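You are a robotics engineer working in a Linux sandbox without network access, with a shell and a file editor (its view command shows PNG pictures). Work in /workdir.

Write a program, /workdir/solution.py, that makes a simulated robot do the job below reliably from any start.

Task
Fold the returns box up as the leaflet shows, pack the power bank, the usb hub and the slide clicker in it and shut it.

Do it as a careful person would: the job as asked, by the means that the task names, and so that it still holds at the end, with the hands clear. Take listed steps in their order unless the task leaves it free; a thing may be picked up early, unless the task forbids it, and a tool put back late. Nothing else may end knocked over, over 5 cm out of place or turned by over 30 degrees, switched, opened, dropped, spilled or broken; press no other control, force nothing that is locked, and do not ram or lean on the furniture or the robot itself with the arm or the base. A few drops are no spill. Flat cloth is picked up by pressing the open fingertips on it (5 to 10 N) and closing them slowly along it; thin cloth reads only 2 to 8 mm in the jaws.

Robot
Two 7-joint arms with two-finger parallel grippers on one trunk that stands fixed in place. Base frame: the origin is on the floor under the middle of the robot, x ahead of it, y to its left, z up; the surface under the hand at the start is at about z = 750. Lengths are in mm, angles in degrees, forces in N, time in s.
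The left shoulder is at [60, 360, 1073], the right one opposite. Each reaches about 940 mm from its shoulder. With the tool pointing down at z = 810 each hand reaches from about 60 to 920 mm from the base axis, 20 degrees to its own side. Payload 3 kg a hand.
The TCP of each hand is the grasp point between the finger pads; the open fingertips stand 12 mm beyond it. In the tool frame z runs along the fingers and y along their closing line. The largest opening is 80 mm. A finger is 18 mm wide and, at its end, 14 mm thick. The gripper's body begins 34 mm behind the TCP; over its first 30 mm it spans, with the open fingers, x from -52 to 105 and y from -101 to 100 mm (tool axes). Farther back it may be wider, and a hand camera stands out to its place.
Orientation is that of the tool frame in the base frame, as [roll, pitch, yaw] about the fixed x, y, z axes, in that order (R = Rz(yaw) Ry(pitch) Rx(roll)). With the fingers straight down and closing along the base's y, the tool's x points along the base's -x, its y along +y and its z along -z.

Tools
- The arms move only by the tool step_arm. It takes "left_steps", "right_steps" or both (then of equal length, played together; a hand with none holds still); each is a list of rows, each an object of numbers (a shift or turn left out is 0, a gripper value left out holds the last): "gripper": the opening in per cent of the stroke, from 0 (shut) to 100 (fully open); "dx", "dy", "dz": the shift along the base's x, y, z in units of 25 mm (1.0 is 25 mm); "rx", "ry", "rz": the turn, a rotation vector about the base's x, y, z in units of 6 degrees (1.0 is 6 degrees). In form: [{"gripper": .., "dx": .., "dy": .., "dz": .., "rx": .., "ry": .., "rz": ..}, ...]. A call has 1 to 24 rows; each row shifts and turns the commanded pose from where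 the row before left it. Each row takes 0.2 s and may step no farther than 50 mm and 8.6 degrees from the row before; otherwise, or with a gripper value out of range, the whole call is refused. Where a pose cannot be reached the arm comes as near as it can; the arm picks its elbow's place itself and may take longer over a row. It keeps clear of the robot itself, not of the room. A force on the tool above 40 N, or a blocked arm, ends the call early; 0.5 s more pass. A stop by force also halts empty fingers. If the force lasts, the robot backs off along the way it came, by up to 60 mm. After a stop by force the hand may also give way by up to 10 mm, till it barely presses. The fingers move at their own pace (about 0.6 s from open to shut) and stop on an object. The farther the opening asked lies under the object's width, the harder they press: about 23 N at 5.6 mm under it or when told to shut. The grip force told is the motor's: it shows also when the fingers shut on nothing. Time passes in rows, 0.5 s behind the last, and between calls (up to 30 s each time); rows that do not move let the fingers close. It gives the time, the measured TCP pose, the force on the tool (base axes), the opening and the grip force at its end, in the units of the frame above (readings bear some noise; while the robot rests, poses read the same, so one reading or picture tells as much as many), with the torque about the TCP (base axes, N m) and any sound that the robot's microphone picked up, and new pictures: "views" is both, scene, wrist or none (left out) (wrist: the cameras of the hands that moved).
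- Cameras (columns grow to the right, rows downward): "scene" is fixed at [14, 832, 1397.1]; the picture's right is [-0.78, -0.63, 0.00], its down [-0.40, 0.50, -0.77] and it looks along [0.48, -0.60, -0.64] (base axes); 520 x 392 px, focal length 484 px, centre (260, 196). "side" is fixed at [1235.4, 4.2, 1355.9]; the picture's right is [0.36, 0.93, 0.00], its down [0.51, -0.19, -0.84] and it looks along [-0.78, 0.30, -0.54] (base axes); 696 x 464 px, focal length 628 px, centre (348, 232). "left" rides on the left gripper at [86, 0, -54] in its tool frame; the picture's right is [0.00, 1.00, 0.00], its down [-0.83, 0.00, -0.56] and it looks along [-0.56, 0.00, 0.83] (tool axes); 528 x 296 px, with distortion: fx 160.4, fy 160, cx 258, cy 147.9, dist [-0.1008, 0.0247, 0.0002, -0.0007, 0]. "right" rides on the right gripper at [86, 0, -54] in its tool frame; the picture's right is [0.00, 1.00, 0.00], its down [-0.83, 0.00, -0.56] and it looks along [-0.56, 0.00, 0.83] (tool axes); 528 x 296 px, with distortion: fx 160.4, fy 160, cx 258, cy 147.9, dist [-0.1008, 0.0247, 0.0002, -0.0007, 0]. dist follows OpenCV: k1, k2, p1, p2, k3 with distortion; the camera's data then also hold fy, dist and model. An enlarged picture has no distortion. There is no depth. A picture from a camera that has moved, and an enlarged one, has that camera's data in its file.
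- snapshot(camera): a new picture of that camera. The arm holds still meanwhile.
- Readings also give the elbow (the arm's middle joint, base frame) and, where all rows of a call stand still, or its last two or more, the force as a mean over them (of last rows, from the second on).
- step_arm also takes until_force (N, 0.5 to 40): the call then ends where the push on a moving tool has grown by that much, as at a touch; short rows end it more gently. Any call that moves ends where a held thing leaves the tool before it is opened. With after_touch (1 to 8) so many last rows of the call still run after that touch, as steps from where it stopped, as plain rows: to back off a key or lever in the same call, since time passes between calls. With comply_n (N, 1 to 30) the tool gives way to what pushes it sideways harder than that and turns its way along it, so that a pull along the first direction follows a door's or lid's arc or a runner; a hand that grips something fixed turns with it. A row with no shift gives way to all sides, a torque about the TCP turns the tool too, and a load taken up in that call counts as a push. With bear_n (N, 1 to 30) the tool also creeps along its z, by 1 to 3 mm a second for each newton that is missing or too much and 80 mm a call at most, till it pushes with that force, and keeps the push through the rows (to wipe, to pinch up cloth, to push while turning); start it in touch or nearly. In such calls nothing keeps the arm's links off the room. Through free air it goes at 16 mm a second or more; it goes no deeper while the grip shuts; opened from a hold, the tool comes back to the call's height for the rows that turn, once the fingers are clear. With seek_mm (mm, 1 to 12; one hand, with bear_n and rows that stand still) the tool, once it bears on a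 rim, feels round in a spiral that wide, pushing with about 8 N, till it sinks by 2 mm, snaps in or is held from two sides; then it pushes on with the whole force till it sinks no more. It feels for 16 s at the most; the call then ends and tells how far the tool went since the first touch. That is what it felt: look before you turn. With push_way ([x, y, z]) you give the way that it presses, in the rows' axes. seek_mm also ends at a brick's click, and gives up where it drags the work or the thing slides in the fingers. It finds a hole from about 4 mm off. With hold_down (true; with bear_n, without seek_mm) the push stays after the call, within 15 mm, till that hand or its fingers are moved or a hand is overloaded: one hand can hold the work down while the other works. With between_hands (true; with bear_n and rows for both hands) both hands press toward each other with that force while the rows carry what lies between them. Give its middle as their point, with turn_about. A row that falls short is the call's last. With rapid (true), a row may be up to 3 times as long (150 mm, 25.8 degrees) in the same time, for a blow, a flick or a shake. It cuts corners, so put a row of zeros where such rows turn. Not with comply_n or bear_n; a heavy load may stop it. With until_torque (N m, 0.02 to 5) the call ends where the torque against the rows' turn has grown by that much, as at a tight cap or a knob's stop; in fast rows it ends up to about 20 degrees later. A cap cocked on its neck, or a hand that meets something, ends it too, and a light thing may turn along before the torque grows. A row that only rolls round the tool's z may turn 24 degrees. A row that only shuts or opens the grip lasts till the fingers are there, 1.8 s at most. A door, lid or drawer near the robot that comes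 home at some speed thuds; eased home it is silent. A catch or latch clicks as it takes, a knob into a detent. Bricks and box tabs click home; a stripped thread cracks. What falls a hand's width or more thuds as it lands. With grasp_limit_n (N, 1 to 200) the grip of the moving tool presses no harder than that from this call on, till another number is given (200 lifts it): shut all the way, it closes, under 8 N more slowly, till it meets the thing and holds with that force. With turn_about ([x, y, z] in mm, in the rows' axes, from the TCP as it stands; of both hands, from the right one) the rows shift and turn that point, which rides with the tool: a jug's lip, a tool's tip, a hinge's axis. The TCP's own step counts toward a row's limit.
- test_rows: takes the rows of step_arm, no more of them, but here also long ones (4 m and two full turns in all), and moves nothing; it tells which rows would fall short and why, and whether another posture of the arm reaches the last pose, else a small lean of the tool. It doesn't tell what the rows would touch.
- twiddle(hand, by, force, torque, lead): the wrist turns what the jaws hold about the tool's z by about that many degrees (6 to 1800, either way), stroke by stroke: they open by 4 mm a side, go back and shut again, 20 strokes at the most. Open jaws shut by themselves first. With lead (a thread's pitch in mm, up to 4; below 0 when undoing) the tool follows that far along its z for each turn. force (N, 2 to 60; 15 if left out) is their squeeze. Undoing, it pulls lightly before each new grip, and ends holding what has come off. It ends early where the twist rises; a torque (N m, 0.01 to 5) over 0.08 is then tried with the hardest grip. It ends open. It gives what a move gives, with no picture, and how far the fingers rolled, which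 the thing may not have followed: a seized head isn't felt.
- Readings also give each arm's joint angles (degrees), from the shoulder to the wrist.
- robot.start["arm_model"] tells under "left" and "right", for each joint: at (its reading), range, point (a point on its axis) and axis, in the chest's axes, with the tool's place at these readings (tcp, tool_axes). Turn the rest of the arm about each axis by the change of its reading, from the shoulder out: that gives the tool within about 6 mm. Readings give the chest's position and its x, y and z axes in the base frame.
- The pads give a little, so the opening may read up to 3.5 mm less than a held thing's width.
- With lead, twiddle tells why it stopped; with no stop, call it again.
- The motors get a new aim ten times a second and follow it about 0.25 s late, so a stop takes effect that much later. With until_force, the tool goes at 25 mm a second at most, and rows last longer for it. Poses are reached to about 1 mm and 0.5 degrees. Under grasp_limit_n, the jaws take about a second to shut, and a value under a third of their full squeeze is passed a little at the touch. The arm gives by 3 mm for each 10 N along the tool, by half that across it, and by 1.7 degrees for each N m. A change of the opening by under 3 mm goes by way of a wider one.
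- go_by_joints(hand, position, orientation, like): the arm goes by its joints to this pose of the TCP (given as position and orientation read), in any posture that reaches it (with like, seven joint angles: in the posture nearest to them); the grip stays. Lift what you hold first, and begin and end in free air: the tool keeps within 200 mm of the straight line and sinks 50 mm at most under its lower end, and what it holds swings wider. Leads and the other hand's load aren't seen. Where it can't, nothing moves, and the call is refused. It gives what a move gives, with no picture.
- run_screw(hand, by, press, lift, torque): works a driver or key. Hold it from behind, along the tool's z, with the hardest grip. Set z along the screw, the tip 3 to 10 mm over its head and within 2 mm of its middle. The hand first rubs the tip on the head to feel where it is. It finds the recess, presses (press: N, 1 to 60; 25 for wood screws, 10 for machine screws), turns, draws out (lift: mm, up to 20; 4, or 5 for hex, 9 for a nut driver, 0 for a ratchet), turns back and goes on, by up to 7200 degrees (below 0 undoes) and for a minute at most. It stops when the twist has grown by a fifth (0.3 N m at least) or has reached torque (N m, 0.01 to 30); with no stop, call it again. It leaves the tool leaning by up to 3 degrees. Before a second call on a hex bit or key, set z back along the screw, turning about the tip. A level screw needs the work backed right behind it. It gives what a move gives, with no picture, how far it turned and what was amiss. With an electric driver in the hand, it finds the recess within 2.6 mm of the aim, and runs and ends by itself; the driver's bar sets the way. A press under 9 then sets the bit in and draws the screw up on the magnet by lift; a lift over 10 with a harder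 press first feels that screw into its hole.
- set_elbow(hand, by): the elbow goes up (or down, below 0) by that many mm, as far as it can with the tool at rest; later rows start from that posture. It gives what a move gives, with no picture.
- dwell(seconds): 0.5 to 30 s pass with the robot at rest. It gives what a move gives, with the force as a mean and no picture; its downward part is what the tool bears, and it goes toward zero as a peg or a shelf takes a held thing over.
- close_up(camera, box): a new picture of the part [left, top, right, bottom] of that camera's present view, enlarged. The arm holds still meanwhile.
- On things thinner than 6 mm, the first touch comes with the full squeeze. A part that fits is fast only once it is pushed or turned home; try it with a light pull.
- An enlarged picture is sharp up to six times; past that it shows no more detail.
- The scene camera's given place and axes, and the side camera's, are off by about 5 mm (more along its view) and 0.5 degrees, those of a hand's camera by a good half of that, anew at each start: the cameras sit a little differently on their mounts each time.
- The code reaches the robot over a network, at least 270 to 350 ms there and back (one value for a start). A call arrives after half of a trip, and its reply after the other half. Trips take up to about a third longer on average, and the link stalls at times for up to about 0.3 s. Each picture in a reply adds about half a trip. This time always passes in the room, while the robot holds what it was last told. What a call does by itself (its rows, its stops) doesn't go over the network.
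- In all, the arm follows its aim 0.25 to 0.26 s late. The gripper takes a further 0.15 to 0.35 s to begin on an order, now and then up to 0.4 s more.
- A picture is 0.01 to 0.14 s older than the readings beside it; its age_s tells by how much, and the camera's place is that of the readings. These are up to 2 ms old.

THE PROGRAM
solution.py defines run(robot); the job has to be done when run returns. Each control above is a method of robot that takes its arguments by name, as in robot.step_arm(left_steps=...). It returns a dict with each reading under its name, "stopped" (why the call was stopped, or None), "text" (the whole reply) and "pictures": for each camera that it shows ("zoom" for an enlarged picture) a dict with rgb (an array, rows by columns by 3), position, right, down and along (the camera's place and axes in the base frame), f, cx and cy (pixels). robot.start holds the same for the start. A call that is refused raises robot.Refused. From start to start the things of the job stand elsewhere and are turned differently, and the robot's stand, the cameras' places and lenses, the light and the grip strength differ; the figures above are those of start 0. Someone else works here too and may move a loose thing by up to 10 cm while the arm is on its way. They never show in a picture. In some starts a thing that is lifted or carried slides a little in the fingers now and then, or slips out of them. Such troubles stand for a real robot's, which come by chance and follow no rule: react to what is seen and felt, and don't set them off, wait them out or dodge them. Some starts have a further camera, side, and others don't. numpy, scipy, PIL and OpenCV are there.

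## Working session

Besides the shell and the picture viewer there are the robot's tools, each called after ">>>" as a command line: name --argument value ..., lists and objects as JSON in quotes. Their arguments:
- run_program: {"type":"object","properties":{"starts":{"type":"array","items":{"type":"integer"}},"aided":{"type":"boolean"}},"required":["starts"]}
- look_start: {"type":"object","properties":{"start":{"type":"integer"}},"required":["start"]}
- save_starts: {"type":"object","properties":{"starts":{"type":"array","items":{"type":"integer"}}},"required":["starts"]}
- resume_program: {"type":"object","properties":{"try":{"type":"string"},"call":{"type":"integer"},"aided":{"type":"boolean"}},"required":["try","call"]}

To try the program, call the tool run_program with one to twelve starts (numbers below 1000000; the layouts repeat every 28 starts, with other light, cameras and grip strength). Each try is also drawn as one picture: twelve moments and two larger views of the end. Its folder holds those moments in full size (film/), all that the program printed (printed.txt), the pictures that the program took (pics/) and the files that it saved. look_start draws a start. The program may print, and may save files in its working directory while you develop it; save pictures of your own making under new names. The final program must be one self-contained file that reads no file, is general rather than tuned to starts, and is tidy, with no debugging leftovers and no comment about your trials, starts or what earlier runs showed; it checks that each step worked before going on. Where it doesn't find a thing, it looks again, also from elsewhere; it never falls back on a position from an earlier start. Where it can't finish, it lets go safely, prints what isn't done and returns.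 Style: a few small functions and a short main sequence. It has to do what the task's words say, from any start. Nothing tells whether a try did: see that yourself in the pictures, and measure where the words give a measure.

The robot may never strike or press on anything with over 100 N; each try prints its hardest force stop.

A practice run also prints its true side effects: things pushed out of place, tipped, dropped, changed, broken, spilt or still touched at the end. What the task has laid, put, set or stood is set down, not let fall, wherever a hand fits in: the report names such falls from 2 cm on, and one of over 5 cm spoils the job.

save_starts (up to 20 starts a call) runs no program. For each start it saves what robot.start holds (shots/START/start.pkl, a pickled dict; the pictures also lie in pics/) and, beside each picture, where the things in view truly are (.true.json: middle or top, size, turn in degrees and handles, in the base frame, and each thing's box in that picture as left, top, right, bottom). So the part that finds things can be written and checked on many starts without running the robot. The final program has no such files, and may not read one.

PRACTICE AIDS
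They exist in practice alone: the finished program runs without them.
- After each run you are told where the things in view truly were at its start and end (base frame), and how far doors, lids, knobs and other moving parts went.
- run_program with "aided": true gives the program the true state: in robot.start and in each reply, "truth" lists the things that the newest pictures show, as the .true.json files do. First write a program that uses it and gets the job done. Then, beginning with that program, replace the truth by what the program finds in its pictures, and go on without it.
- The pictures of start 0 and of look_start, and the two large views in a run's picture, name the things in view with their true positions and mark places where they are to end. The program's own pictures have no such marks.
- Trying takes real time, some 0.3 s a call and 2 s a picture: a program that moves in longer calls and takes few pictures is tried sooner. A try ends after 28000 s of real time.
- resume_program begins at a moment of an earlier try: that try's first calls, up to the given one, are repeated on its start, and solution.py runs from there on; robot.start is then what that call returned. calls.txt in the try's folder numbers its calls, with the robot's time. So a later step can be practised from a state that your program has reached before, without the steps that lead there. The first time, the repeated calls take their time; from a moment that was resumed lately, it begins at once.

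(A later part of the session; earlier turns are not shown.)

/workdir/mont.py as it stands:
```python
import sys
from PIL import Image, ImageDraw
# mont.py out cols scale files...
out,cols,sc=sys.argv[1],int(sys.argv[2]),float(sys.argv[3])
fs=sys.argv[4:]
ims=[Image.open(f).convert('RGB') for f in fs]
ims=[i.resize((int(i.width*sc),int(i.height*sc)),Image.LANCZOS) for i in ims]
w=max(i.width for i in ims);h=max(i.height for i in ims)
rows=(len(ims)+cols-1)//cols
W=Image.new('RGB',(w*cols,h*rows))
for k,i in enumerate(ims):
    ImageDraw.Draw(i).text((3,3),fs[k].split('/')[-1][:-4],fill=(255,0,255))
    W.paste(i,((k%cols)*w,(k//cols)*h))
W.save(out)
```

>>> run_program --starts '[11]' --aided true

```text
start 11: the program ran to its end; ended at 143 s after 58 calls; force stops 0; side effects: none; picture: runs/019_start11/film.png
truly, at the start (base frame, mm): returns box middle [575.0, 242.0, 751.0], turned 15.0 degrees; power bank middle [444.0, -135.0, 760.0], turned 85.0 degrees; returns box inside top [575.0, 244.0, 753.0], turned 15.0 degrees; usb hub middle [739.0, -1.0, 759.0], turned -53.0 degrees; slide clicker middle [638.0, -137.0, 760.0], turned 76.0 degrees; returns box left side middle [453.0, 209.0, 751.0], turned to 0.0 degrees (shut 90.0, open 0.0); returns box left back ear middle [426.0, 307.0, 751.0], turned to 0.0 degrees (shut 90.0, open 0.0); returns box back wall middle [548.0, 341.0, 751.0], turned to -0.0 degrees (shut 90.0, open 0.0); returns box left front ear middle [480.0, 110.0, 751.0], turned to -0.0 degrees (shut 90.0, open 0.0); returns box front wall middle [602.0, 144.0, 751.0], turned to -0.0 degrees (shut 90.0, open 0.0); returns box left lid wing middle [409.0, 407.0, 751.0], turned to 0.0 degrees (shut 90.0, open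 0.0); returns box wall top middle [610.0, 116.0, 751.0], turned to -0.0 degrees (shut 90.0, open 0.0); returns box lid middle [522.0, 434.0, 751.0], turned to 0.0 degrees (shut 90.0, open 0.0); returns box inner wall middle [617.0, 88.0, 751.0], turned to -0.0 degrees (shut 90.0, open 0.0); returns box right side middle [698.0, 276.0, 751.0], turned to 0.0 degrees (shut 90.0, open 0.0); returns box right back ear middle [671.0, 374.0, 751.0], turned to 0.0 degrees (shut 90.0, open 0.0)
truly, at the end (base frame, mm): returns box middle [572.0, 206.0, 752.0], turned 17.0 degrees; power bank middle [444.0, -135.0, 760.0], turned 85.0 degrees; returns box inside top [571.0, 208.0, 753.0], turned 17.0 degrees; usb hub middle [739.0, -1.0, 759.0], turned -53.0 degrees; slide clicker middle [638.0, -137.0, 760.0], turned 76.0 degrees; returns box left lid wing middle [401.0, 365.0, 752.0], turned to 0.5 degrees (shut 90.0, open 0.0); returns box lid flap middle [485.0, 485.0, 752.0], turned to 0.0 degrees (shut 90.0, open 0.0); returns box lid middle [513.0, 396.0, 751.0], turned to 0.0 degrees (shut 90.0, open 0.0); returns box left back ear middle [422.0, 266.0, 761.0], turned to -0.0 degrees (shut 90.0, open 0.0); returns box back wall middle [542.0, 304.0, 751.0], turned to 0.0 degrees (shut 90.0, open 0.0); returns box right lid wing middle [623.0, 434.0, 752.0], turned to 1.3 degrees (shut 90.0, open 0.0); returns box right back ear middle [651.0, 337.0, 774.0], turned to -1.4 degrees (shut 90.0, open 0.0); returns box left side middle [452.0, 169.0, 761.0], turned to 22.2 degrees (shut 90.0, open 0.0); returns box left front ear middle [483.0, 71.0, 761.0], turned to -0.0 degrees (shut 90.0, open 0.0); returns box right side middle [680.0, 240.0, 774.0], turned to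 61.8 degrees (shut 90.0, open 0.0); returns box inner wall middle [619.0, 54.0, 752.0], turned to 0.2 degrees (shut 90.0, open 0.0)
truly, parts that move: returns box left side turns from 90 (shut) to 0 (open) degrees: 0 at the start, 0 to 60.6 on the way, 22.2 at the end; returns box left back ear turns from 90 (shut) to 0 (open) degrees: 0 at the start, 0 to 0.1 on the way, -0 at the end; returns box back wall turns from 90 (shut) to 0 (open) degrees: -0 at the start, -0.1 to 0.4 on the way, 0 at the end; returns box left front ear turns from 90 (shut) to 0 (open) degrees: -0 at the start, -0 to -0 on the way, -0 at the end; returns box front wall turns from 90 (shut) to 0 (open) degrees: -0 at the start, -1.3 to 0.1 on the way, -0 at the end; returns box left lid wing turns from 90 (shut) to 0 (open) degrees: 0 at the start, 0 to 0.6 on the way, 0.5 at the end; returns box wall top turns from 90 (shut) to 0 (open) degrees: -0 at the start, -0.3 to 0.3 on the way, -0.2 at the end; returns box lid turns from 90 (shut) to 0 (open) degrees: 0 at the start, 0 to 0.1 on the way, 0 at the end
0, 752.0], 13.0, 0)]
over158 50.6 l p[73.9  0.8 28.9] e[ 0.7  0.8 -0.1] f[-0.3 -0.  -0.1] o70.1 g0.0 | r p[-72.1   0.6  29.3] e[1.1 0.6 0.3] f[-0.2  0.9  0.4] o70.3 g0.3 
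 {'left side': 20.7, 'right side': 61.8} [([587.0, 216.0, 751.0], 13.0, 0)]
released {'right side': 61.8, 'left side': 21.9} [([587.0, 216.0, 752.0], 13.0, 0)]
 {'left lid wing': 0.6, 'left side': 21.9, 'right lid wing': 1.4, 'right side': 61.8} [([587.0, 216.0, 752.0], 13.0, 0)]
[587. 216. 750.] 12.778733188406036
CHECKPOINT sides call 25
STOPPED None ['right hand out of reach, approached as far as the arm can: row 15 (row 15: the arm is stretched; short by 8.0 mm and 1.0 degrees)']
STOPPED None ['right hand out of reach, approached as far as the arm can: row 1 (row 1: the arm is stretched; short by 28.0 mm and 2.0 degrees)']
ear 73.4 r p[ 110.3 -151.6  105.8] e[0. 0. 0.] f[ 0.5 -0.3 -0.9] o80.1 g0.1 ['right hand out of reach, approached as far as the arm can: row 1 (row 1: the arm is stretched; short by 28.0 mm and 2.0 degrees)']
 {'left lid wing': 0.6, 'right lid wing': 1.4} [([587.0, 216.0, 752.0], 13.0, 0)]
STOPPED None ['right hand out of reach, approached as far as the arm can: row 3 (row 3: the arm is stretched; short by 12.0 mm and 0.0 degrees)']
 {'left lid wing': 0.6, 'right lid wing': 1.4} [([587.0, 216.0, 752.0], 13.0, 0)]
ear 86.6 r p[-90.1 -38.1  43.3] e[ 0.3 -0.9 -1.7] f[-0.2 -0.2  0. ] o27.0 g0.1 
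 {'left side': 21.9, 'left lid wing': 0.6, 'right lid wing': 1.4} [([587.0, 216.0, 752.0], 13.0, 0)]
 {'left lid wing': 0.6, 'right lid wing': 1.4, 'left side': 21.9} [([587.0, 216.0, 752.0], 13.0, 0)]
ear 114.2 l p[90.6 38.9 45.4] e[0.2 1.7 0.4] f[ 0.5 -0.7 -0.5] o26.4 g0.5 
 {'right side': 66.2, 'right back ear': -1.4, 'right lid wing': 1.4, 'left side': 22.2} [([572.0, 206.0, 751.0], 17.0, 0)]
 {'right back ear': -1.4, 'right side': 61.9, 'right lid wing': 1.3} [([572.0, 206.0, 751.0], 17.0, 0)]
ear 129.3 l p[-90.4  37.7  44.4] e[-0.1  0.5 -0.6] f[ 0.3  0.3 -0.7] o26.9 g0.0 
 {'left side': 22.2, 'left lid wing': 0.5, 'right side': 61.9} [([572.0, 206.0, 752.0], 17.0, 0)]
 {'left lid wing': 0.5, 'left side': 22.2, 'right side': 61.8} [([572.0, 206.0, 752.0], 17.0, 0)]
 {'left lid wing': 0.5, 'right lid wing': 1.3, 'right back ear': -1.4, 'left side': 22.2, 'right side': 61.8} [([572.0, 206.0, 752.0], 17.0, 0)]
 {'left lid wing': 0.5, 'right lid wing': 1.3, 'right back ear': -1.4, 'left side': 22.2, 'right side': 61.8} [([572.0, 206.0, 752.0], 17.0, 0)]
CHECKPOINT ears call 58
```

```bash
cd /workdir; cat runs/019_start11/printed.txt | head -80; echo ------; cat dev/lib0.py; echo ------; cat dev/st.py; echo -----; cat dev/e5.py; cat mk.sh
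```

```text
drag touch 6.1 l p[ 0.4 59.2 15.2] e[ 0.4 -0.8  2.7] f[-2.3  1.4  8.3] o79.7 g0.0 
dragged 11.2 l p[ 0.7 60.4 15.2] e[0.7 0.4 2.7] f[2.3 2.9 8.7] o80.3 g0.0 
 {} [([533.0, 202.0, 751.0], 12.0, 0)]
[533. 202. 750.] 12.21571913413085
CHECKPOINT dragged call 6
low 25.2 l p[166.8   1.   13.1] e[ 0.8  1.  -0.1] f[ 0.   0.1 -0.1] o70.1 g0.2 | r p[-164.7   -0.    13.8] e[ 1.3 -0.   0.6] f[-0.4 -0.2  0.5] o70.2 g0.1 
first 29.5 l p[149.1   1.3  48.5] e[3.2 1.3 2.4] f[7.1 0.3 2. ] o70.1 g0.1 | r p[-147.4    1.5   46.2] e[-1.4  1.5  0.1] f[-7.5 -0.1  2.8] o70.2 g0.0 
 {'right side': 16.3, 'left side': 13.4} [([533.0, 202.0, 752.0], 12.0, 0)]
released {'left side': 13.4, 'right side': 16.3, 'left lid wing': 0.6} [([533.0, 202.0, 752.0], 12.0, 0)]
90 37.8 l p[113.1   1.4  56.8] e[ 1.   1.4 -0.1] f[2.3 0.4 1.6] o70.1 g0.1 | r p[-112.5    0.3   57.1] e[-0.4  0.3  0.2] f[-2.6  0.3  0.3] o70.3 g0.1 
over145 41.8 l p[78.9  1.5 37.4] e[ 0.7  1.5 -0.1] f[0.5 0.5 0.3] o70.1 g0.1 | r p[-77.4   0.5  37.5] e[0.8 0.5 0. ] f[0.6 0.6 0. ] o70.2 g0.0 
 {'left side': 28.2, 'right side': 61.9} [([586.0, 215.0, 752.0], 13.0, 0)]
released {'right side': 61.9, 'left side': 28.2} [([586.0, 215.0, 752.0], 13.0, 0)]
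over158 50.6 l p[73.9  0.8 28.9] e[ 0.7  0.8 -0.1] f[-0.3 -0.  -0.1] o70.1 g0.0 | r p[-72.1   0.6  29.3] e[1.1 0.6 0.3] f[-0.2  0.9  0.4] o70.3 g0.3 
 {'left side': 20.7, 'right side': 61.8} [([587.0, 216.0, 751.0], 13.0, 0)]
released {'right side': 61.8, 'left side': 21.9} [([587.0, 216.0, 752.0], 13.0, 0)]
 {'left lid wing': 0.6, 'left side': 21.9, 'right lid wing': 1.4, 'right side': 61.8} [([587.0, 216.0, 752.0], 13.0, 0)]
[587. 216. 750.] 12.778733188406036
CHECKPOINT sides call 25
STOPPED None ['right hand out of reach, approached as far as the arm can: row 15 (row 15: the arm is stretched; short by 8.0 mm and 1.0 degrees)']
STOPPED None ['right hand out of reach, approached as far as the arm can: row 1 (row 1: the arm is stretched; short by 28.0 mm and 2.0 degrees)']
ear 73.4 r p[ 110.3 -151.6  105.8] e[0. 0. 0.] f[ 0.5 -0.3 -0.9] o80.1 g0.1 ['right hand out of reach, approached as far as the arm can: row 1 (row 1: the arm is stretched; short by 28.0 mm and 2.0 degrees)']
 {'left lid wing': 0.6, 'right lid wing': 1.4} [([587.0, 216.0, 752.0], 13.0, 0)]
STOPPED None ['right hand out of reach, approached as far as the arm can: row 3 (row 3: the arm is stretched; short by 12.0 mm and 0.0 degrees)']
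 {'left lid wing': 0.6, 'right lid wing': 1.4} [([587.0, 216.0, 752.0], 13.0, 0)]
ear 86.6 r p[-90.1 -38.1  43.3] e[ 0.3 -0.9 -1.7] f[-0.2 -0.2  0. ] o27.0 g0.1 
 {'left side': 21.9, 'left lid wing': 0.6, 'right lid wing': 1.4} [([587.0, 216.0, 752.0], 13.0, 0)]
 {'left lid wing': 0.6, 'right lid wing': 1.4, 'left side': 21.9} [([587.0, 216.0, 752.0], 13.0, 0)]
ear 114.2 l p[90.6 38.9 45.4] e[0.2 1.7 0.4] f[ 0.5 -0.7 -0.5] o26.4 g0.5 
 {'right side': 66.2, 'right back ear': -1.4, 'right lid wing': 1.4, 'left side': 22.2} [([572.0, 206.0, 751.0], 17.0, 0)]
 {'right back ear': -1.4, 'right side': 61.9, 'right lid wing': 1.3} [([572.0, 206.0, 751.0], 17.0, 0)]
ear 129.3 l p[-90.4  37.7  44.4] e[-0.1  0.5 -0.6] f[ 0.3  0.3 -0.7] o26.9 g0.0 
 {'left side': 22.2, 'left lid wing': 0.5, 'right side': 61.9} [([572.0, 206.0, 752.0], 17.0, 0)]
 {'left lid wing': 0.5, 'left side': 22.2, 'right side': 61.8} [([572.0, 206.0, 752.0], 17.0, 0)]
 {'left lid wing': 0.5, 'right lid wing': 1.3, 'right back ear': -1.4, 'left side': 22.2, 'right side': 61.8} [([572.0, 206.0, 752.0], 17.0, 0)]
 {'left lid wing': 0.5, 'right lid wing': 1.3, 'right back ear': -1.4, 'left side': 22.2, 'right side': 61.8} [([572.0, 206.0, 752.0], 17.0, 0)]
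CHECKPOINT ears call 58
------
import numpy as np, pickle, math, cv2
from scipy.spatial.transform import Rotation as Rot
np.set_printoptions(precision=1, suppress=True, linewidth=200)
def A(*x): return np.array(x,float)
def unit(v):
    v=np.asarray(v,float); return v/np.linalg.norm(v)
def rot(axis,deg): return Rot.from_rotvec(unit(axis)*np.radians(deg)).as_matrix()
X,Y,Z=np.eye(3)
DOWN=np.diag([-1.,1,-1])
def tool(z,y):
    z=unit(z); y=unit(np.asarray(y,float)-np.dot(y,z)*z); return np.column_stack([np.cross(y,z),y,z])
class Bot:
    def __init__(s,robot):
        s.r=robot; s.last=robot.start; s.cmd={}; s.truth={}; s.n=0; s.cams=dict(robot.start.get('pictures') or {})
        s.take(robot.start)
        for h in('left','right'): s.sync(h)
    def take(s,r):
        if r is not s.r.start: s.n+=1
        s.clock=r.get('clock')
        if 'left_position' in r: s.last=r
        for t in r.get('truth') or []: s.truth[t['name'].replace('returns box ','')]=t
        return r
    def pos(s,h): return np.array(s.last[h+'_position'],float)
    def ori(s,h): return Rot.from_euler('xyz',s.last[h+'_orientation'],degrees=True).as_matrix()
    def force(s,h): return np.array(s.last[h+'_wrist_force'],float)
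    def sync(s,h): s.cmd[h]=(s.pos(h),s.ori(h))
    def rows(s,h,way):
        p,R=s.cmd[h]; out=[]
        for w in way:
            q,S=w[0],w[1]
            d=(q-p)/25; r=np.degrees(Rot.from_matrix(S@R.T).as_rotvec())/6
            row=dict(dx=d[0],dy=d[1],dz=d[2],rx=r[0],ry=r[1],rz=r[2])
            if len(w)>2 and w[2] is not None: row['gripper']=min(100,max(0,w[2]/0.8))
            out.append({k:float(v) for k,v in row.items()}); p,R=q,S
        return out
    def interp(s,a,b,n):
        r=Rot.from_matrix(b[1]@a[1].T).as_rotvec()
        g=b[2] if len(b)>2 else None
        return [(a[0]+(b[0]-a[0])*k/n,Rot.from_rotvec(r*k/n).as_matrix()@a[1],g) for k in range(1,n+1)]
    def count(s,a,b,mm,deg):
        return max(1,math.ceil(np.linalg.norm(b[0]-a[0])/mm),math.ceil(np.degrees(Rot.from_matrix(b[1]@a[1].T).magnitude())/deg))
    def go(s,left=None,right=None,mm=40,deg=8,hold=0,**kw):
        ways={h:([w] if isinstance(w,tuple) else list(w)) for h,w in(('left',left),('right',right)) if w is not None}
        n=max(len(w) for w in ways.values())
        cur={h:s.cmd[h] for h in ways}; full={h:[] for h in ways}
        for k in range(n):
            nx={h:w[min(k,len(w)-1)] for h,w in ways.items()}
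            m=max(s.count(cur[h],nx[h],mm,deg) for h in ways)
            for h in ways: full[h]+=s.interp(cur[h],nx[h],m)
            cur=nx
        for h in ways: full[h]+=[full[h][-1]]*hold
        N=len(next(iter(full.values())))
        views=kw.pop('views',None)
        for i in range(0,N,24):
            a={h+'_steps':s.rows(h,full[h][i:i+24]) for h in ways}
            if views and i+24>=N: a['views']=views
            r=s.take(s.r.step_arm(**a,**kw))
            for h in ways: s.cmd[h]=full[h][i:i+24][-1][:2]
            if r['stopped'] or 'out of reach' in r['text']:
                if 'as much as was asked' not in r['text']: print('STOPPED',r['stopped'],[l for l in r['text'].split('\n') if 'reach' in l])
                for h in ways: s.sync(h)
                break
        return r
    def show(s,tag='',hands=('left','right'),F=None):
        o=[]
        for h in hands:
            p,f,e=s.pos(h),s.force(h),s.pos(h)-s.cmd[h][0]
            if F is not None: p,f,e=F.loc(p),F.R.T@f,F.R.T@e
            o.append(f"{h[0]} p{p} e{e} f{f} o{s.last[h+'_opening']} g{s.last[h+'_grasp_force']}")
        extra=[l for l in s.last['text'].split('\n') if not l.startswith(('left_','right_','chest','clock','left joints','right joints'))]
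        extra=[l[:150] for l in extra if not l.startswith(('stopped in','stops so far'))]
        print(tag,s.last['clock'],' | '.join(o),extra or '')
    def snap(s,cam):
        r=s.take(s.r.snapshot(camera=cam)); s.fresh=r.get('truth'); return r['pictures'][cam]
    def zoom(s,cam,box):
        r=s.take(s.r.close_up(camera=cam,box=[int(v) for v in box])); s.fresh=r.get('truth'); return r['pictures']['zoom']
    def angles(s,tag=''):
        print(tag,{t['name'][12:]:t['now'] for t in s.fresh or [] if 'now' in t and abs(t['now'])>0.4}, [(t['centre'],t['yaw'],t['tilt']) for t in s.fresh or [] if t['name']=='returns box'])
class Frame:
    def __init__(s,x,y,yaw,z=750.): s.o=A(x,y,z); s.yaw=yaw; s.R=rot(Z,yaw)
    def p(s,*u): return s.o+s.R@np.array(u,float).reshape(3)
    def loc(s,p): return (np.asarray(p)-s.o)@s.R
    def pose(s,u,R,g=None): return (s.p(u),s.R@R,g)
def project(pic,P):
    d=np.atleast_2d(P)-pic['position']
    z=d@pic['along']; x=d@pic['right']/z; y=d@pic['down']/z
    if 'dist' in pic:
        k1,k2,p1,p2,k3=pic['dist']; r2=x*x+y*y; g=1+r2*(k1+r2*(k2+r2*k3))
        x,y=x*g+2*p1*x*y+p2*(r2+2*x*x),y*g+p1*(r2+2*y*y)+2*p2*x*y
    return np.stack([pic['cx']+pic['f']*x,pic['cy']+pic.get('fy',pic['f'])*y],-1)
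def true_frame(b):
    T=b.truth; c=A(*T['returns box']['centre'][:2])
    if 'lid' in T and abs(T['lid']['now'])<2 and abs(T['back wall']['now'])<2:
        d=A(*T['lid']['centre'][:2])-c; yaw=np.degrees(np.arctan2(d[1],d[0]))-90
    else: yaw=T['returns box']['yaw']
    return Frame(c[0],c[1],yaw)

def view(b,F,cam='scene',c=(0,0,20),r=170,tag=''):
    pic=b.cams[cam]
    q=project(pic,F.p(c))[0]; w=r*pic['f']/np.linalg.norm(F.p(c)-pic['position']); H,W=pic['rgb'].shape[:2]; h=w*H/W
    x0=min(max(0,q[0]-w),W-2*w); y0=min(max(0,q[1]-h),H-2*h)
    z=b.zoom(cam,[x0,y0,x0+2*w,y0+2*h]); b.angles(tag); return z
def H(yaw=0,lean=(0,0)):
    """hand pointing down, turned by yaw, its body leaning by (deg toward +u, deg toward +v)"""
    l=math.hypot(*lean)
    R=rot(Z,yaw)@DOWN
    return rot([-lean[1],lean[0],0],l)@R if l else R
def tip(F,u,R,g=None,off=(0,0,12)):
    return F.pose(A(*u)-R@A(*off),R,g)
def press(b,h,F,u,R,g=0,n=12):
    b.go(**{h:tip(F,(u[0],u[1],u[2]+10),R,g)})
    b.go(**{h:[(b.cmd[h][0],b.cmd[h][1])]*4},bear_n=n,hold_down=True); b.sync(h)
def settle(b,h,pose,tol=0.35,n=4):
    """bring the measured position to the pose; returns the command offset"""
    for k in range(n):
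        e=pose[0]-b.pos(h)
        if np.abs(e).max()<tol: break
        b.go(**{h:(b.cmd[h][0]+0.8*e,pose[1])},hold=1)
    return b.cmd[h][0]-pose[0]
def sh(pose,d): return (pose[0]+d,)+tuple(pose[1:])
def press(b,h,F,u,R,g=None,n=12):
    low=np.abs(R[2,0])*9+np.abs(R[2,1])*14
    b.go(**{h:tip(F,(u[0],u[1],u[2]+low+5),R,g)},mm=15)
    b.go(**{h:tip(F,(u[0],u[1],u[2]+low-3),R,g)},mm=1.2)
    b.go(**{h:[(b.cmd[h][0],b.cmd[h][1])]*3},bear_n=n,hold_down=True); b.sync(h)

def ck(b,name,F):
    b.go(left=b.cmd['left'])if False else None
    b.take(b.r.dwell(seconds=0.5))
    pickle.dump(dict(cmd=b.cmd,cams=b.cams,F=(F.o[0],F.o[1],F.yaw),n=b.n,truth=b.truth),open(f"/workdir/ck/{b.last['clock']}_{b.last['left_position'][0]}.pkl",'wb'))
    print('CHECKPOINT',name,'call',b.n)
def begin(robot):
    b=Bot(robot)
    if robot.start['clock']==0: return b,true_frame(b)
    S=pickle.load(open(nearest_ck(b),'rb'))
    b.cmd,b.cams,b.n,b.truth=S['cmd'],S['cams'],S['n'],S['truth']
    return b,Frame(*S['F'])
def nearest_ck(b):
    import glob,os
    fs=glob.glob('/workdir/ck/*.pkl')
    def d(f):
        c,x=map(float,os.path.basename(f)[:-4].split('_')); return round(abs(c-b.last['clock'])+abs(x-b.last['left_position'][0]),1),-os.path.getmtime(f)
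    f=min(fs,key=d); print('resume',f,b.last['clock'],b.last['left_position'][0]); return f
------
# ---- stages (dev) ----
def yaw_of(h,R):
    zt=R[:,2]; ax=np.cross(zt,-Z); n=np.linalg.norm(ax)
    U=Rot.from_rotvec(ax/n*math.asin(min(1,n))).as_matrix()@R if n>1e-6 else R
    y=math.degrees(math.atan2(-U[1,0],-U[0,0]))
    lo=-260 if h=='left' else -100
    return (y-lo)%360+lo
def travel(b,zsafe=130,**to):
    ways={}
    for h,t in to.items():
        p,R=b.cmd[h]; z=max(750+zsafe+12,0)
        a=A(p[0],p[1],max(p[2],z)); c=A(t[0][0],t[0][1],max(t[0][2],z))
        y0,y1=yaw_of(h,R),yaw_of(h,t[1]); g=t[2] if len(t)>2 else None
        ways[h]=[(a,R),((a+c)/2,H((y0+y1)/2),g),(c,t[1],g),t]
    return b.go(**ways,mm=35,hold=1)
def touch(b,h,F,u,R,g,depth):
    low=abs(R[2,0])*9
    travel(b,**{h:tip(F,(u[0],u[1],u[2]+low+6),R,g)})
    b.go(**{h:tip(F,(u[0],u[1],u[2]+low-depth),R,g)},mm=1.2,hold=2)
def drag(b,F,G):
    touch(b,'left',F,(0,60,3),H(0),80,2.5); b.show('drag touch',['left'],F=F)
    n=max(np.linalg.norm(G.o-F.o)/6,abs(G.yaw-F.yaw)/1.5)
    way=[]
    for t in np.linspace(0,1,int(n)+2)[1:]:
        o=F.o+(G.o-F.o)*t; way.append(tip(Frame(o[0],o[1],F.yaw+(G.yaw-F.yaw)*t),(0,60,.5),H(0)))
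    b.go(left=way,hold=2); b.show('dragged',['left'],F=G)
    b.go(left=sh(b.cmd['left'],60*Z))
def pair(F,v,u,z,lean=0,g=None):
    """far hand (left) and near hand (right), inner tip corners at +-u"""
    return dict(left=tip(F,(u,v,z),H(-180,(lean,0)),g,off=(-9,0,12)),right=tip(F,(-u,v,z),H(0,(-lean,0)),g,off=(-9,0,12)))
def pairs(b,F,v,L,**kw):
    P=[pair(F,v,*x) for x in L]
    return b.go(left=[p['left'] for p in P],right=[p['right'] for p in P],**kw)
def cs(a): return math.cos(math.radians(a)),math.sin(math.radians(a))
def fold_pair(b,F,v,hinge,L,g,top):
    E=hinge+L
    travel(b,**pair(F,v,E+8,8,g=g))
    pairs(b,F,v,[(E+8,2),(E+4,1.2)],mm=1.2,hold=1); b.show('low',F=F)
    way=[(E-k,1.1) for k in(-2,0,2,4,5)]
    for a,i in((2,5),(4,5),(7,5),(10,5),(14,5),(18,5),(22,5),(26,5),(30,5),(35,4.5),(40,4)):
        c,s=cs(a); way.append((hinge+L*c-i,1.1+L*s))
    pairs(b,F,v,way,hold=1); b.show('first',F=F); view(b,F,r=200,c=(0,v,20))
    pairs(b,F,v,[(E+8,way[-1][1]),(E+8,4)],mm=8); view(b,F,r=200,c=(0,v,20),tag='released')
    way=[(E+1,4)]
    for a in range(15,91,5):
        c,s=cs(a); way.append((hinge+L*c+1.5*s-2.5*c,max(4,1.5+L*s-8),0))
    r=L-8
    def out(a):
        c,s=cs(a); return (hinge+r*c+1.5*s,1.5+r*s-1.5*c,min(12,(a-90)*.3) if a>90 else 0)
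    pairs(b,F,v,way,mm=6); b.show('90',F=F)
    for t in top:
        pairs(b,F,v,[out(a) for a in np.linspace(95,t,12)],hold=4); b.show(f'over{t}',F=F); view(b,F,r=200,c=(0,v,20))
        pairs(b,F,v,[out(a) for a in np.linspace(t,90,10)]+[(hinge+25,r)],mm=7); view(b,F,r=200,c=(0,v,20),tag='released')
def home(b,*hands):
    travel(b,**{h:(A(400,430 if h=='left' else -250,950),H(-60 if h=='left' else 60)) for h in hands})
def fold_ear(b,F,h,s,e,top=153):
    R=H(-90 if h=='left' else 90); z=33
    def P(a,g=80,r=38):
        c,sn=cs(a); w=1.5+7*abs(c)+9*abs(sn)
        u=101.6-r*sn+w*c; v=73.2+r*c+w*sn
        return tip(F,(s*(u+7+g/2),e*v,z),R,g)
    start=P(0); start=sh(start,F.R@A(s*14,0,0))
    travel(b,zsafe=80,**{h:start})
    way=[P(a) for a in range(0,121,10)]
    l=45
    def Q(g): return tip(F,(s*(103.6-g/2),e*(73.2-l+9),z),R,g)
    ge=2+1.6+l*math.tan(math.radians(180-top))
    way+=[P(130,70),Q(56),Q(48),Q(40),Q(32),Q(ge)]
    b.go(**{h:way},hold=4); b.show('ear',[h],F=F); b.zoom(h,[130,60,400,210]); b.angles()
    b.go(**{h:[Q(40),Q(56),P(130,70),P(120),P(100),P(80),P(65)]},mm=12)
    b.go(**{h:sh(b.cmd[h],40*Z)},mm=12)
-----
def run(robot):
    b,F=begin(robot)
    G=Frame(490,170,0)
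    drag(b,F,G); view(b,G,r=300); F=true_frame(b); print(F.o,F.yaw)
    ck(b,'dragged',F)
    fold_pair(b,F,0,101.6,51.4,70,(145,158))
    home(b,'left','right'); view(b,F,r=200); F=true_frame(b); print(F.o,F.yaw)
    ck(b,'sides',F)
    touch(b,'left',F,(0,170,3),H(-90),80,4)
    for s in(1,-1):
        fold_ear(b,F,'right',s,-1); view(b,F,'side',r=200)
    home(b,'left','right')
    touch(b,'right',F,(0,-155,3),H(90),80,4)
    for s in(1,-1):
        fold_ear(b,F,'left',s,1); view(b,F,r=200)
    home(b,'left','right');view(b,F,r=200);view(b,F,'side',r=200)
    ck(b,'ears',F)
#!/bin/bash
cat "$@" > /workdir/solution.py && python3 -m py_compile /workdir/solution.py
```

```bash
cd /workdir; ls; ls runs; ls runs/019_start11 runs/019_start11/pics; cat shots/11/pics/*scene*.true.json | head -150
```

```text
__pycache__
ck
dev
geo.py
mk.sh
mont.py
pics
runs
shots
solution.py
start0
summ.py
v
003_start5
004_start8
005_start14
006_start3
007_start3
008_start3
009_start3
010_start3
011_start3
012_start3
013_start3
014_start3
015_start3
016_start9
017_start9
018_start9
019_start11
runs/019_start11:
calls.txt
film
film.png
pics
printed.txt
solution.py

runs/019_start11/pics:
000_left.json
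000_left.png
000_right.json
000_right.png
000_scene.json
000_scene.png
000_side.json
000_side.png
007_zoom.json
007_zoom.png
015_zoom.json
015_zoom.png
017_zoom.json
017_zoom.png
021_zoom.json
021_zoom.png
024_zoom.json
024_zoom.png
026_zoom.json
026_zoom.png
029_zoom.json
029_zoom.png
032_zoom.json
032_zoom.png
039_zoom.json
039_zoom.png
043_zoom.json
043_zoom.png
048_zoom.json
048_zoom.png
052_zoom.json
052_zoom.png
060_zoom.json
060_zoom.png
064_zoom.json
064_zoom.png
068_zoom.json
068_zoom.png
071_zoom.json
071_zoom.png
074_zoom.json
074_zoom.png
075_zoom.json
075_zoom.png
{"time_s": 0.0, "things": [{"name": "returns box", "centre": [575.0, 242.0, 751.0], "size": [203.0, 153.0, 3.0], "yaw": 15.0, "tilt": 0, "foot_top_z": [750.0, 753.0], "box": [158, 158, 264, 227]}, {"name": "power bank", "centre": [444.0, -135.0, 760.0], "size": [44.0, 92.0, 20.0], "yaw": 85.0, "tilt": 0, "foot_top_z": [750.0, 770.0], "box": [316, 93, 350, 119]}, {"name": "returns box inside", "top": [575.0, 244.0, 753.0], "size": [176.0, 116.0], "yaw": 15.0}, {"name": "usb hub", "centre": [739.0, -1.0, 759.0], "size": [96.0, 34.0, 19.0], "yaw": -53.0, "tilt": 0, "foot_top_z": [750.0, 769.0], "box": [199, 85, 212, 115]}, {"name": "slide clicker", "centre": [638.0, -137.0, 760.0], "size": [36.0, 100.0, 20.0], "yaw": 76.0, "tilt": 0, "foot_top_z": [750.0, 770.0], "box": [273, 85, 281, 94]}, {"name": "returns box left side", "centre": [453.0, 209.0, 751.0], "moves": "turns", "axis": [-0.26, 0.96, 0.0], "pivot": [477.0, 215.0, 751.0], "now": 0.0, "shut_open": [90.0, 0.0], "box": [249, 174, 285, 231]}, {"name": "returns box left back ear", "centre": [426.0, 307.0, 751.0], "handles": [[430.0, 331.0, 751.0]], "moves": "turns", "axis": [0.96, 0.26, 0.0], "pivot": [433.0, 279.0, 751.0], "now": 0.0, "shut_open":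 [90.0, 0.0], "box": [244, 226, 271, 253]}, {"name": "returns box back wall", "centre": [548.0, 341.0, 751.0], "moves": "turns", "axis": [0.96, 0.26, 0.0], "pivot": [555.0, 316.0, 751.0], "now": -0.0, "shut_open": [90.0, 0.0], "box": [150, 210, 249, 248]}, {"name": "returns box left front ear", "centre": [480.0, 110.0, 751.0], "handles": [[496.0, 91.0, 751.0]], "moves": "turns", "axis": [-0.96, -0.26, 0.0], "pivot": [471.0, 138.0, 751.0], "now": -0.0, "shut_open": [90.0, 0.0], "box": [265, 155, 287, 177]}, {"name": "returns box front wall", "centre": [602.0, 144.0, 751.0], "moves": "turns", "axis": [-0.96, -0.26, 0.0], "pivot": [595.0, 168.0, 751.0], "now": -0.0, "shut_open": [90.0, 0.0], "box": [180, 142, 269, 173]}, {"name": "returns box left lid wing", "centre": [409.0, 407.0, 751.0], "handles": [[391.0, 414.0, 751.0]], "moves": "turns", "axis": [-0.26, 0.96, 0.0], "pivot": [429.0, 409.0, 751.0], "now": 0.0, "shut_open": [90.0, 0.0], "box": [224, 250, 255, 309]}, {"name": "returns box wall top", "centre": [610.0, 116.0, 751.0], "moves": "turns", "axis": [-0.96, -0.26, 0.0], "pivot": [609.0, 119.0, 751.0], "now": -0.0, "shut_open": [90.0, 0.0], "box": [188, 141, 267, 156]}, {"name": "returns box lid", "centre": [522.0, 434.0, 751.0], "moves": "turns", "axis": [0.96, 0.26, 0.0], "pivot": [541.0, 365.0, 751.0], "now": 0.0, "shut_open": [90.0, 0.0], "box": [126, 230, 241, 312]}, {"name": "returns box inner wall", "centre": [617.0, 88.0, 751.0], "handles": [[622.0, 72.0, 751.0]], "moves": "turns", "axis": [-0.96, -0.26, 0.0], "pivot": [611.0, 113.0, 751.0], "now": -0.0, "shut_open": [90.0, 0.0], "box": [189, 127, 270, 154]}, {"name": "returns box right side", "centre": [698.0, 276.0, 751.0], "moves": "turns", "axis": [0.26, -0.96, 0.0], "pivot": [673.0, 269.0, 751.0], "now":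 0.0, "shut_open": [90.0, 0.0], "box": [137, 155, 180, 209]}, {"name": "returns box right back ear", "centre": [671.0, 374.0, 751.0], "handles": [[661.0, 394.0, 751.0]], "moves": "turns", "axis": [0.96, 0.26, 0.0], "pivot": [679.0, 347.0, 751.0], "now": 0.0, "shut_open": [90.0, 0.0], "box": [131, 205, 157, 231]}]}
```

View /workdir/runs/019_start11/film.png

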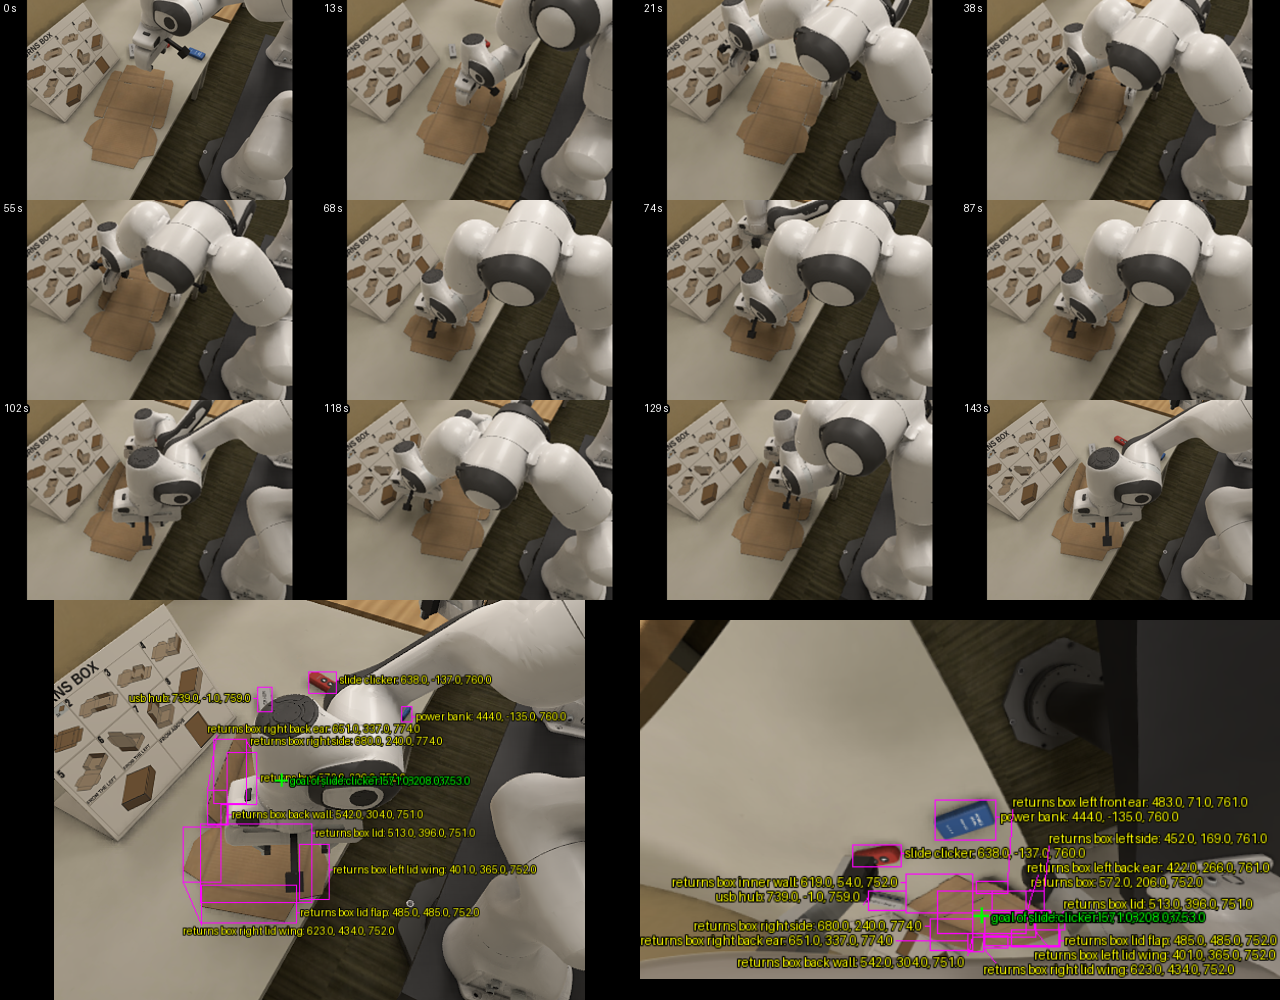

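```bash
cd /workdir; python3 mont.py v/a.png 3 1 runs/019_start11/pics/{007,015,017,021,024,026}_zoom.png; cat runs/019_start11/calls.txt | cut -c1-200 | head -30
```

```text
1 3.1 s step_arm
2 6.1 s step_arm
3 11.2 s step_arm
4 12.6 s step_arm
5 13.0 s close_up
6 14.5 s dwell
7 20.4 s step_arm
8 22.3 s step_arm
9 25.2 s step_arm
10 29.5 s step_arm
11 29.8 s close_up
12 32.5 s step_arm
13 32.8 s close_up
14 37.8 s step_arm
15 41.8 s step_arm
16 42.2 s close_up
17 46.0 s step_arm
18 46.4 s close_up
19 50.6 s step_arm
20 51.0 s close_up
21 54.9 s step_arm
22 55.2 s close_up
23 60.1 s step_arm
24 60.4 s close_up
25 62.0 s dwell
26 65.2 s step_arm
27 68.2 s step_arm
28 72.3 s step_arm
29 73.4 s step_arm
30 73.7 s close_up
```

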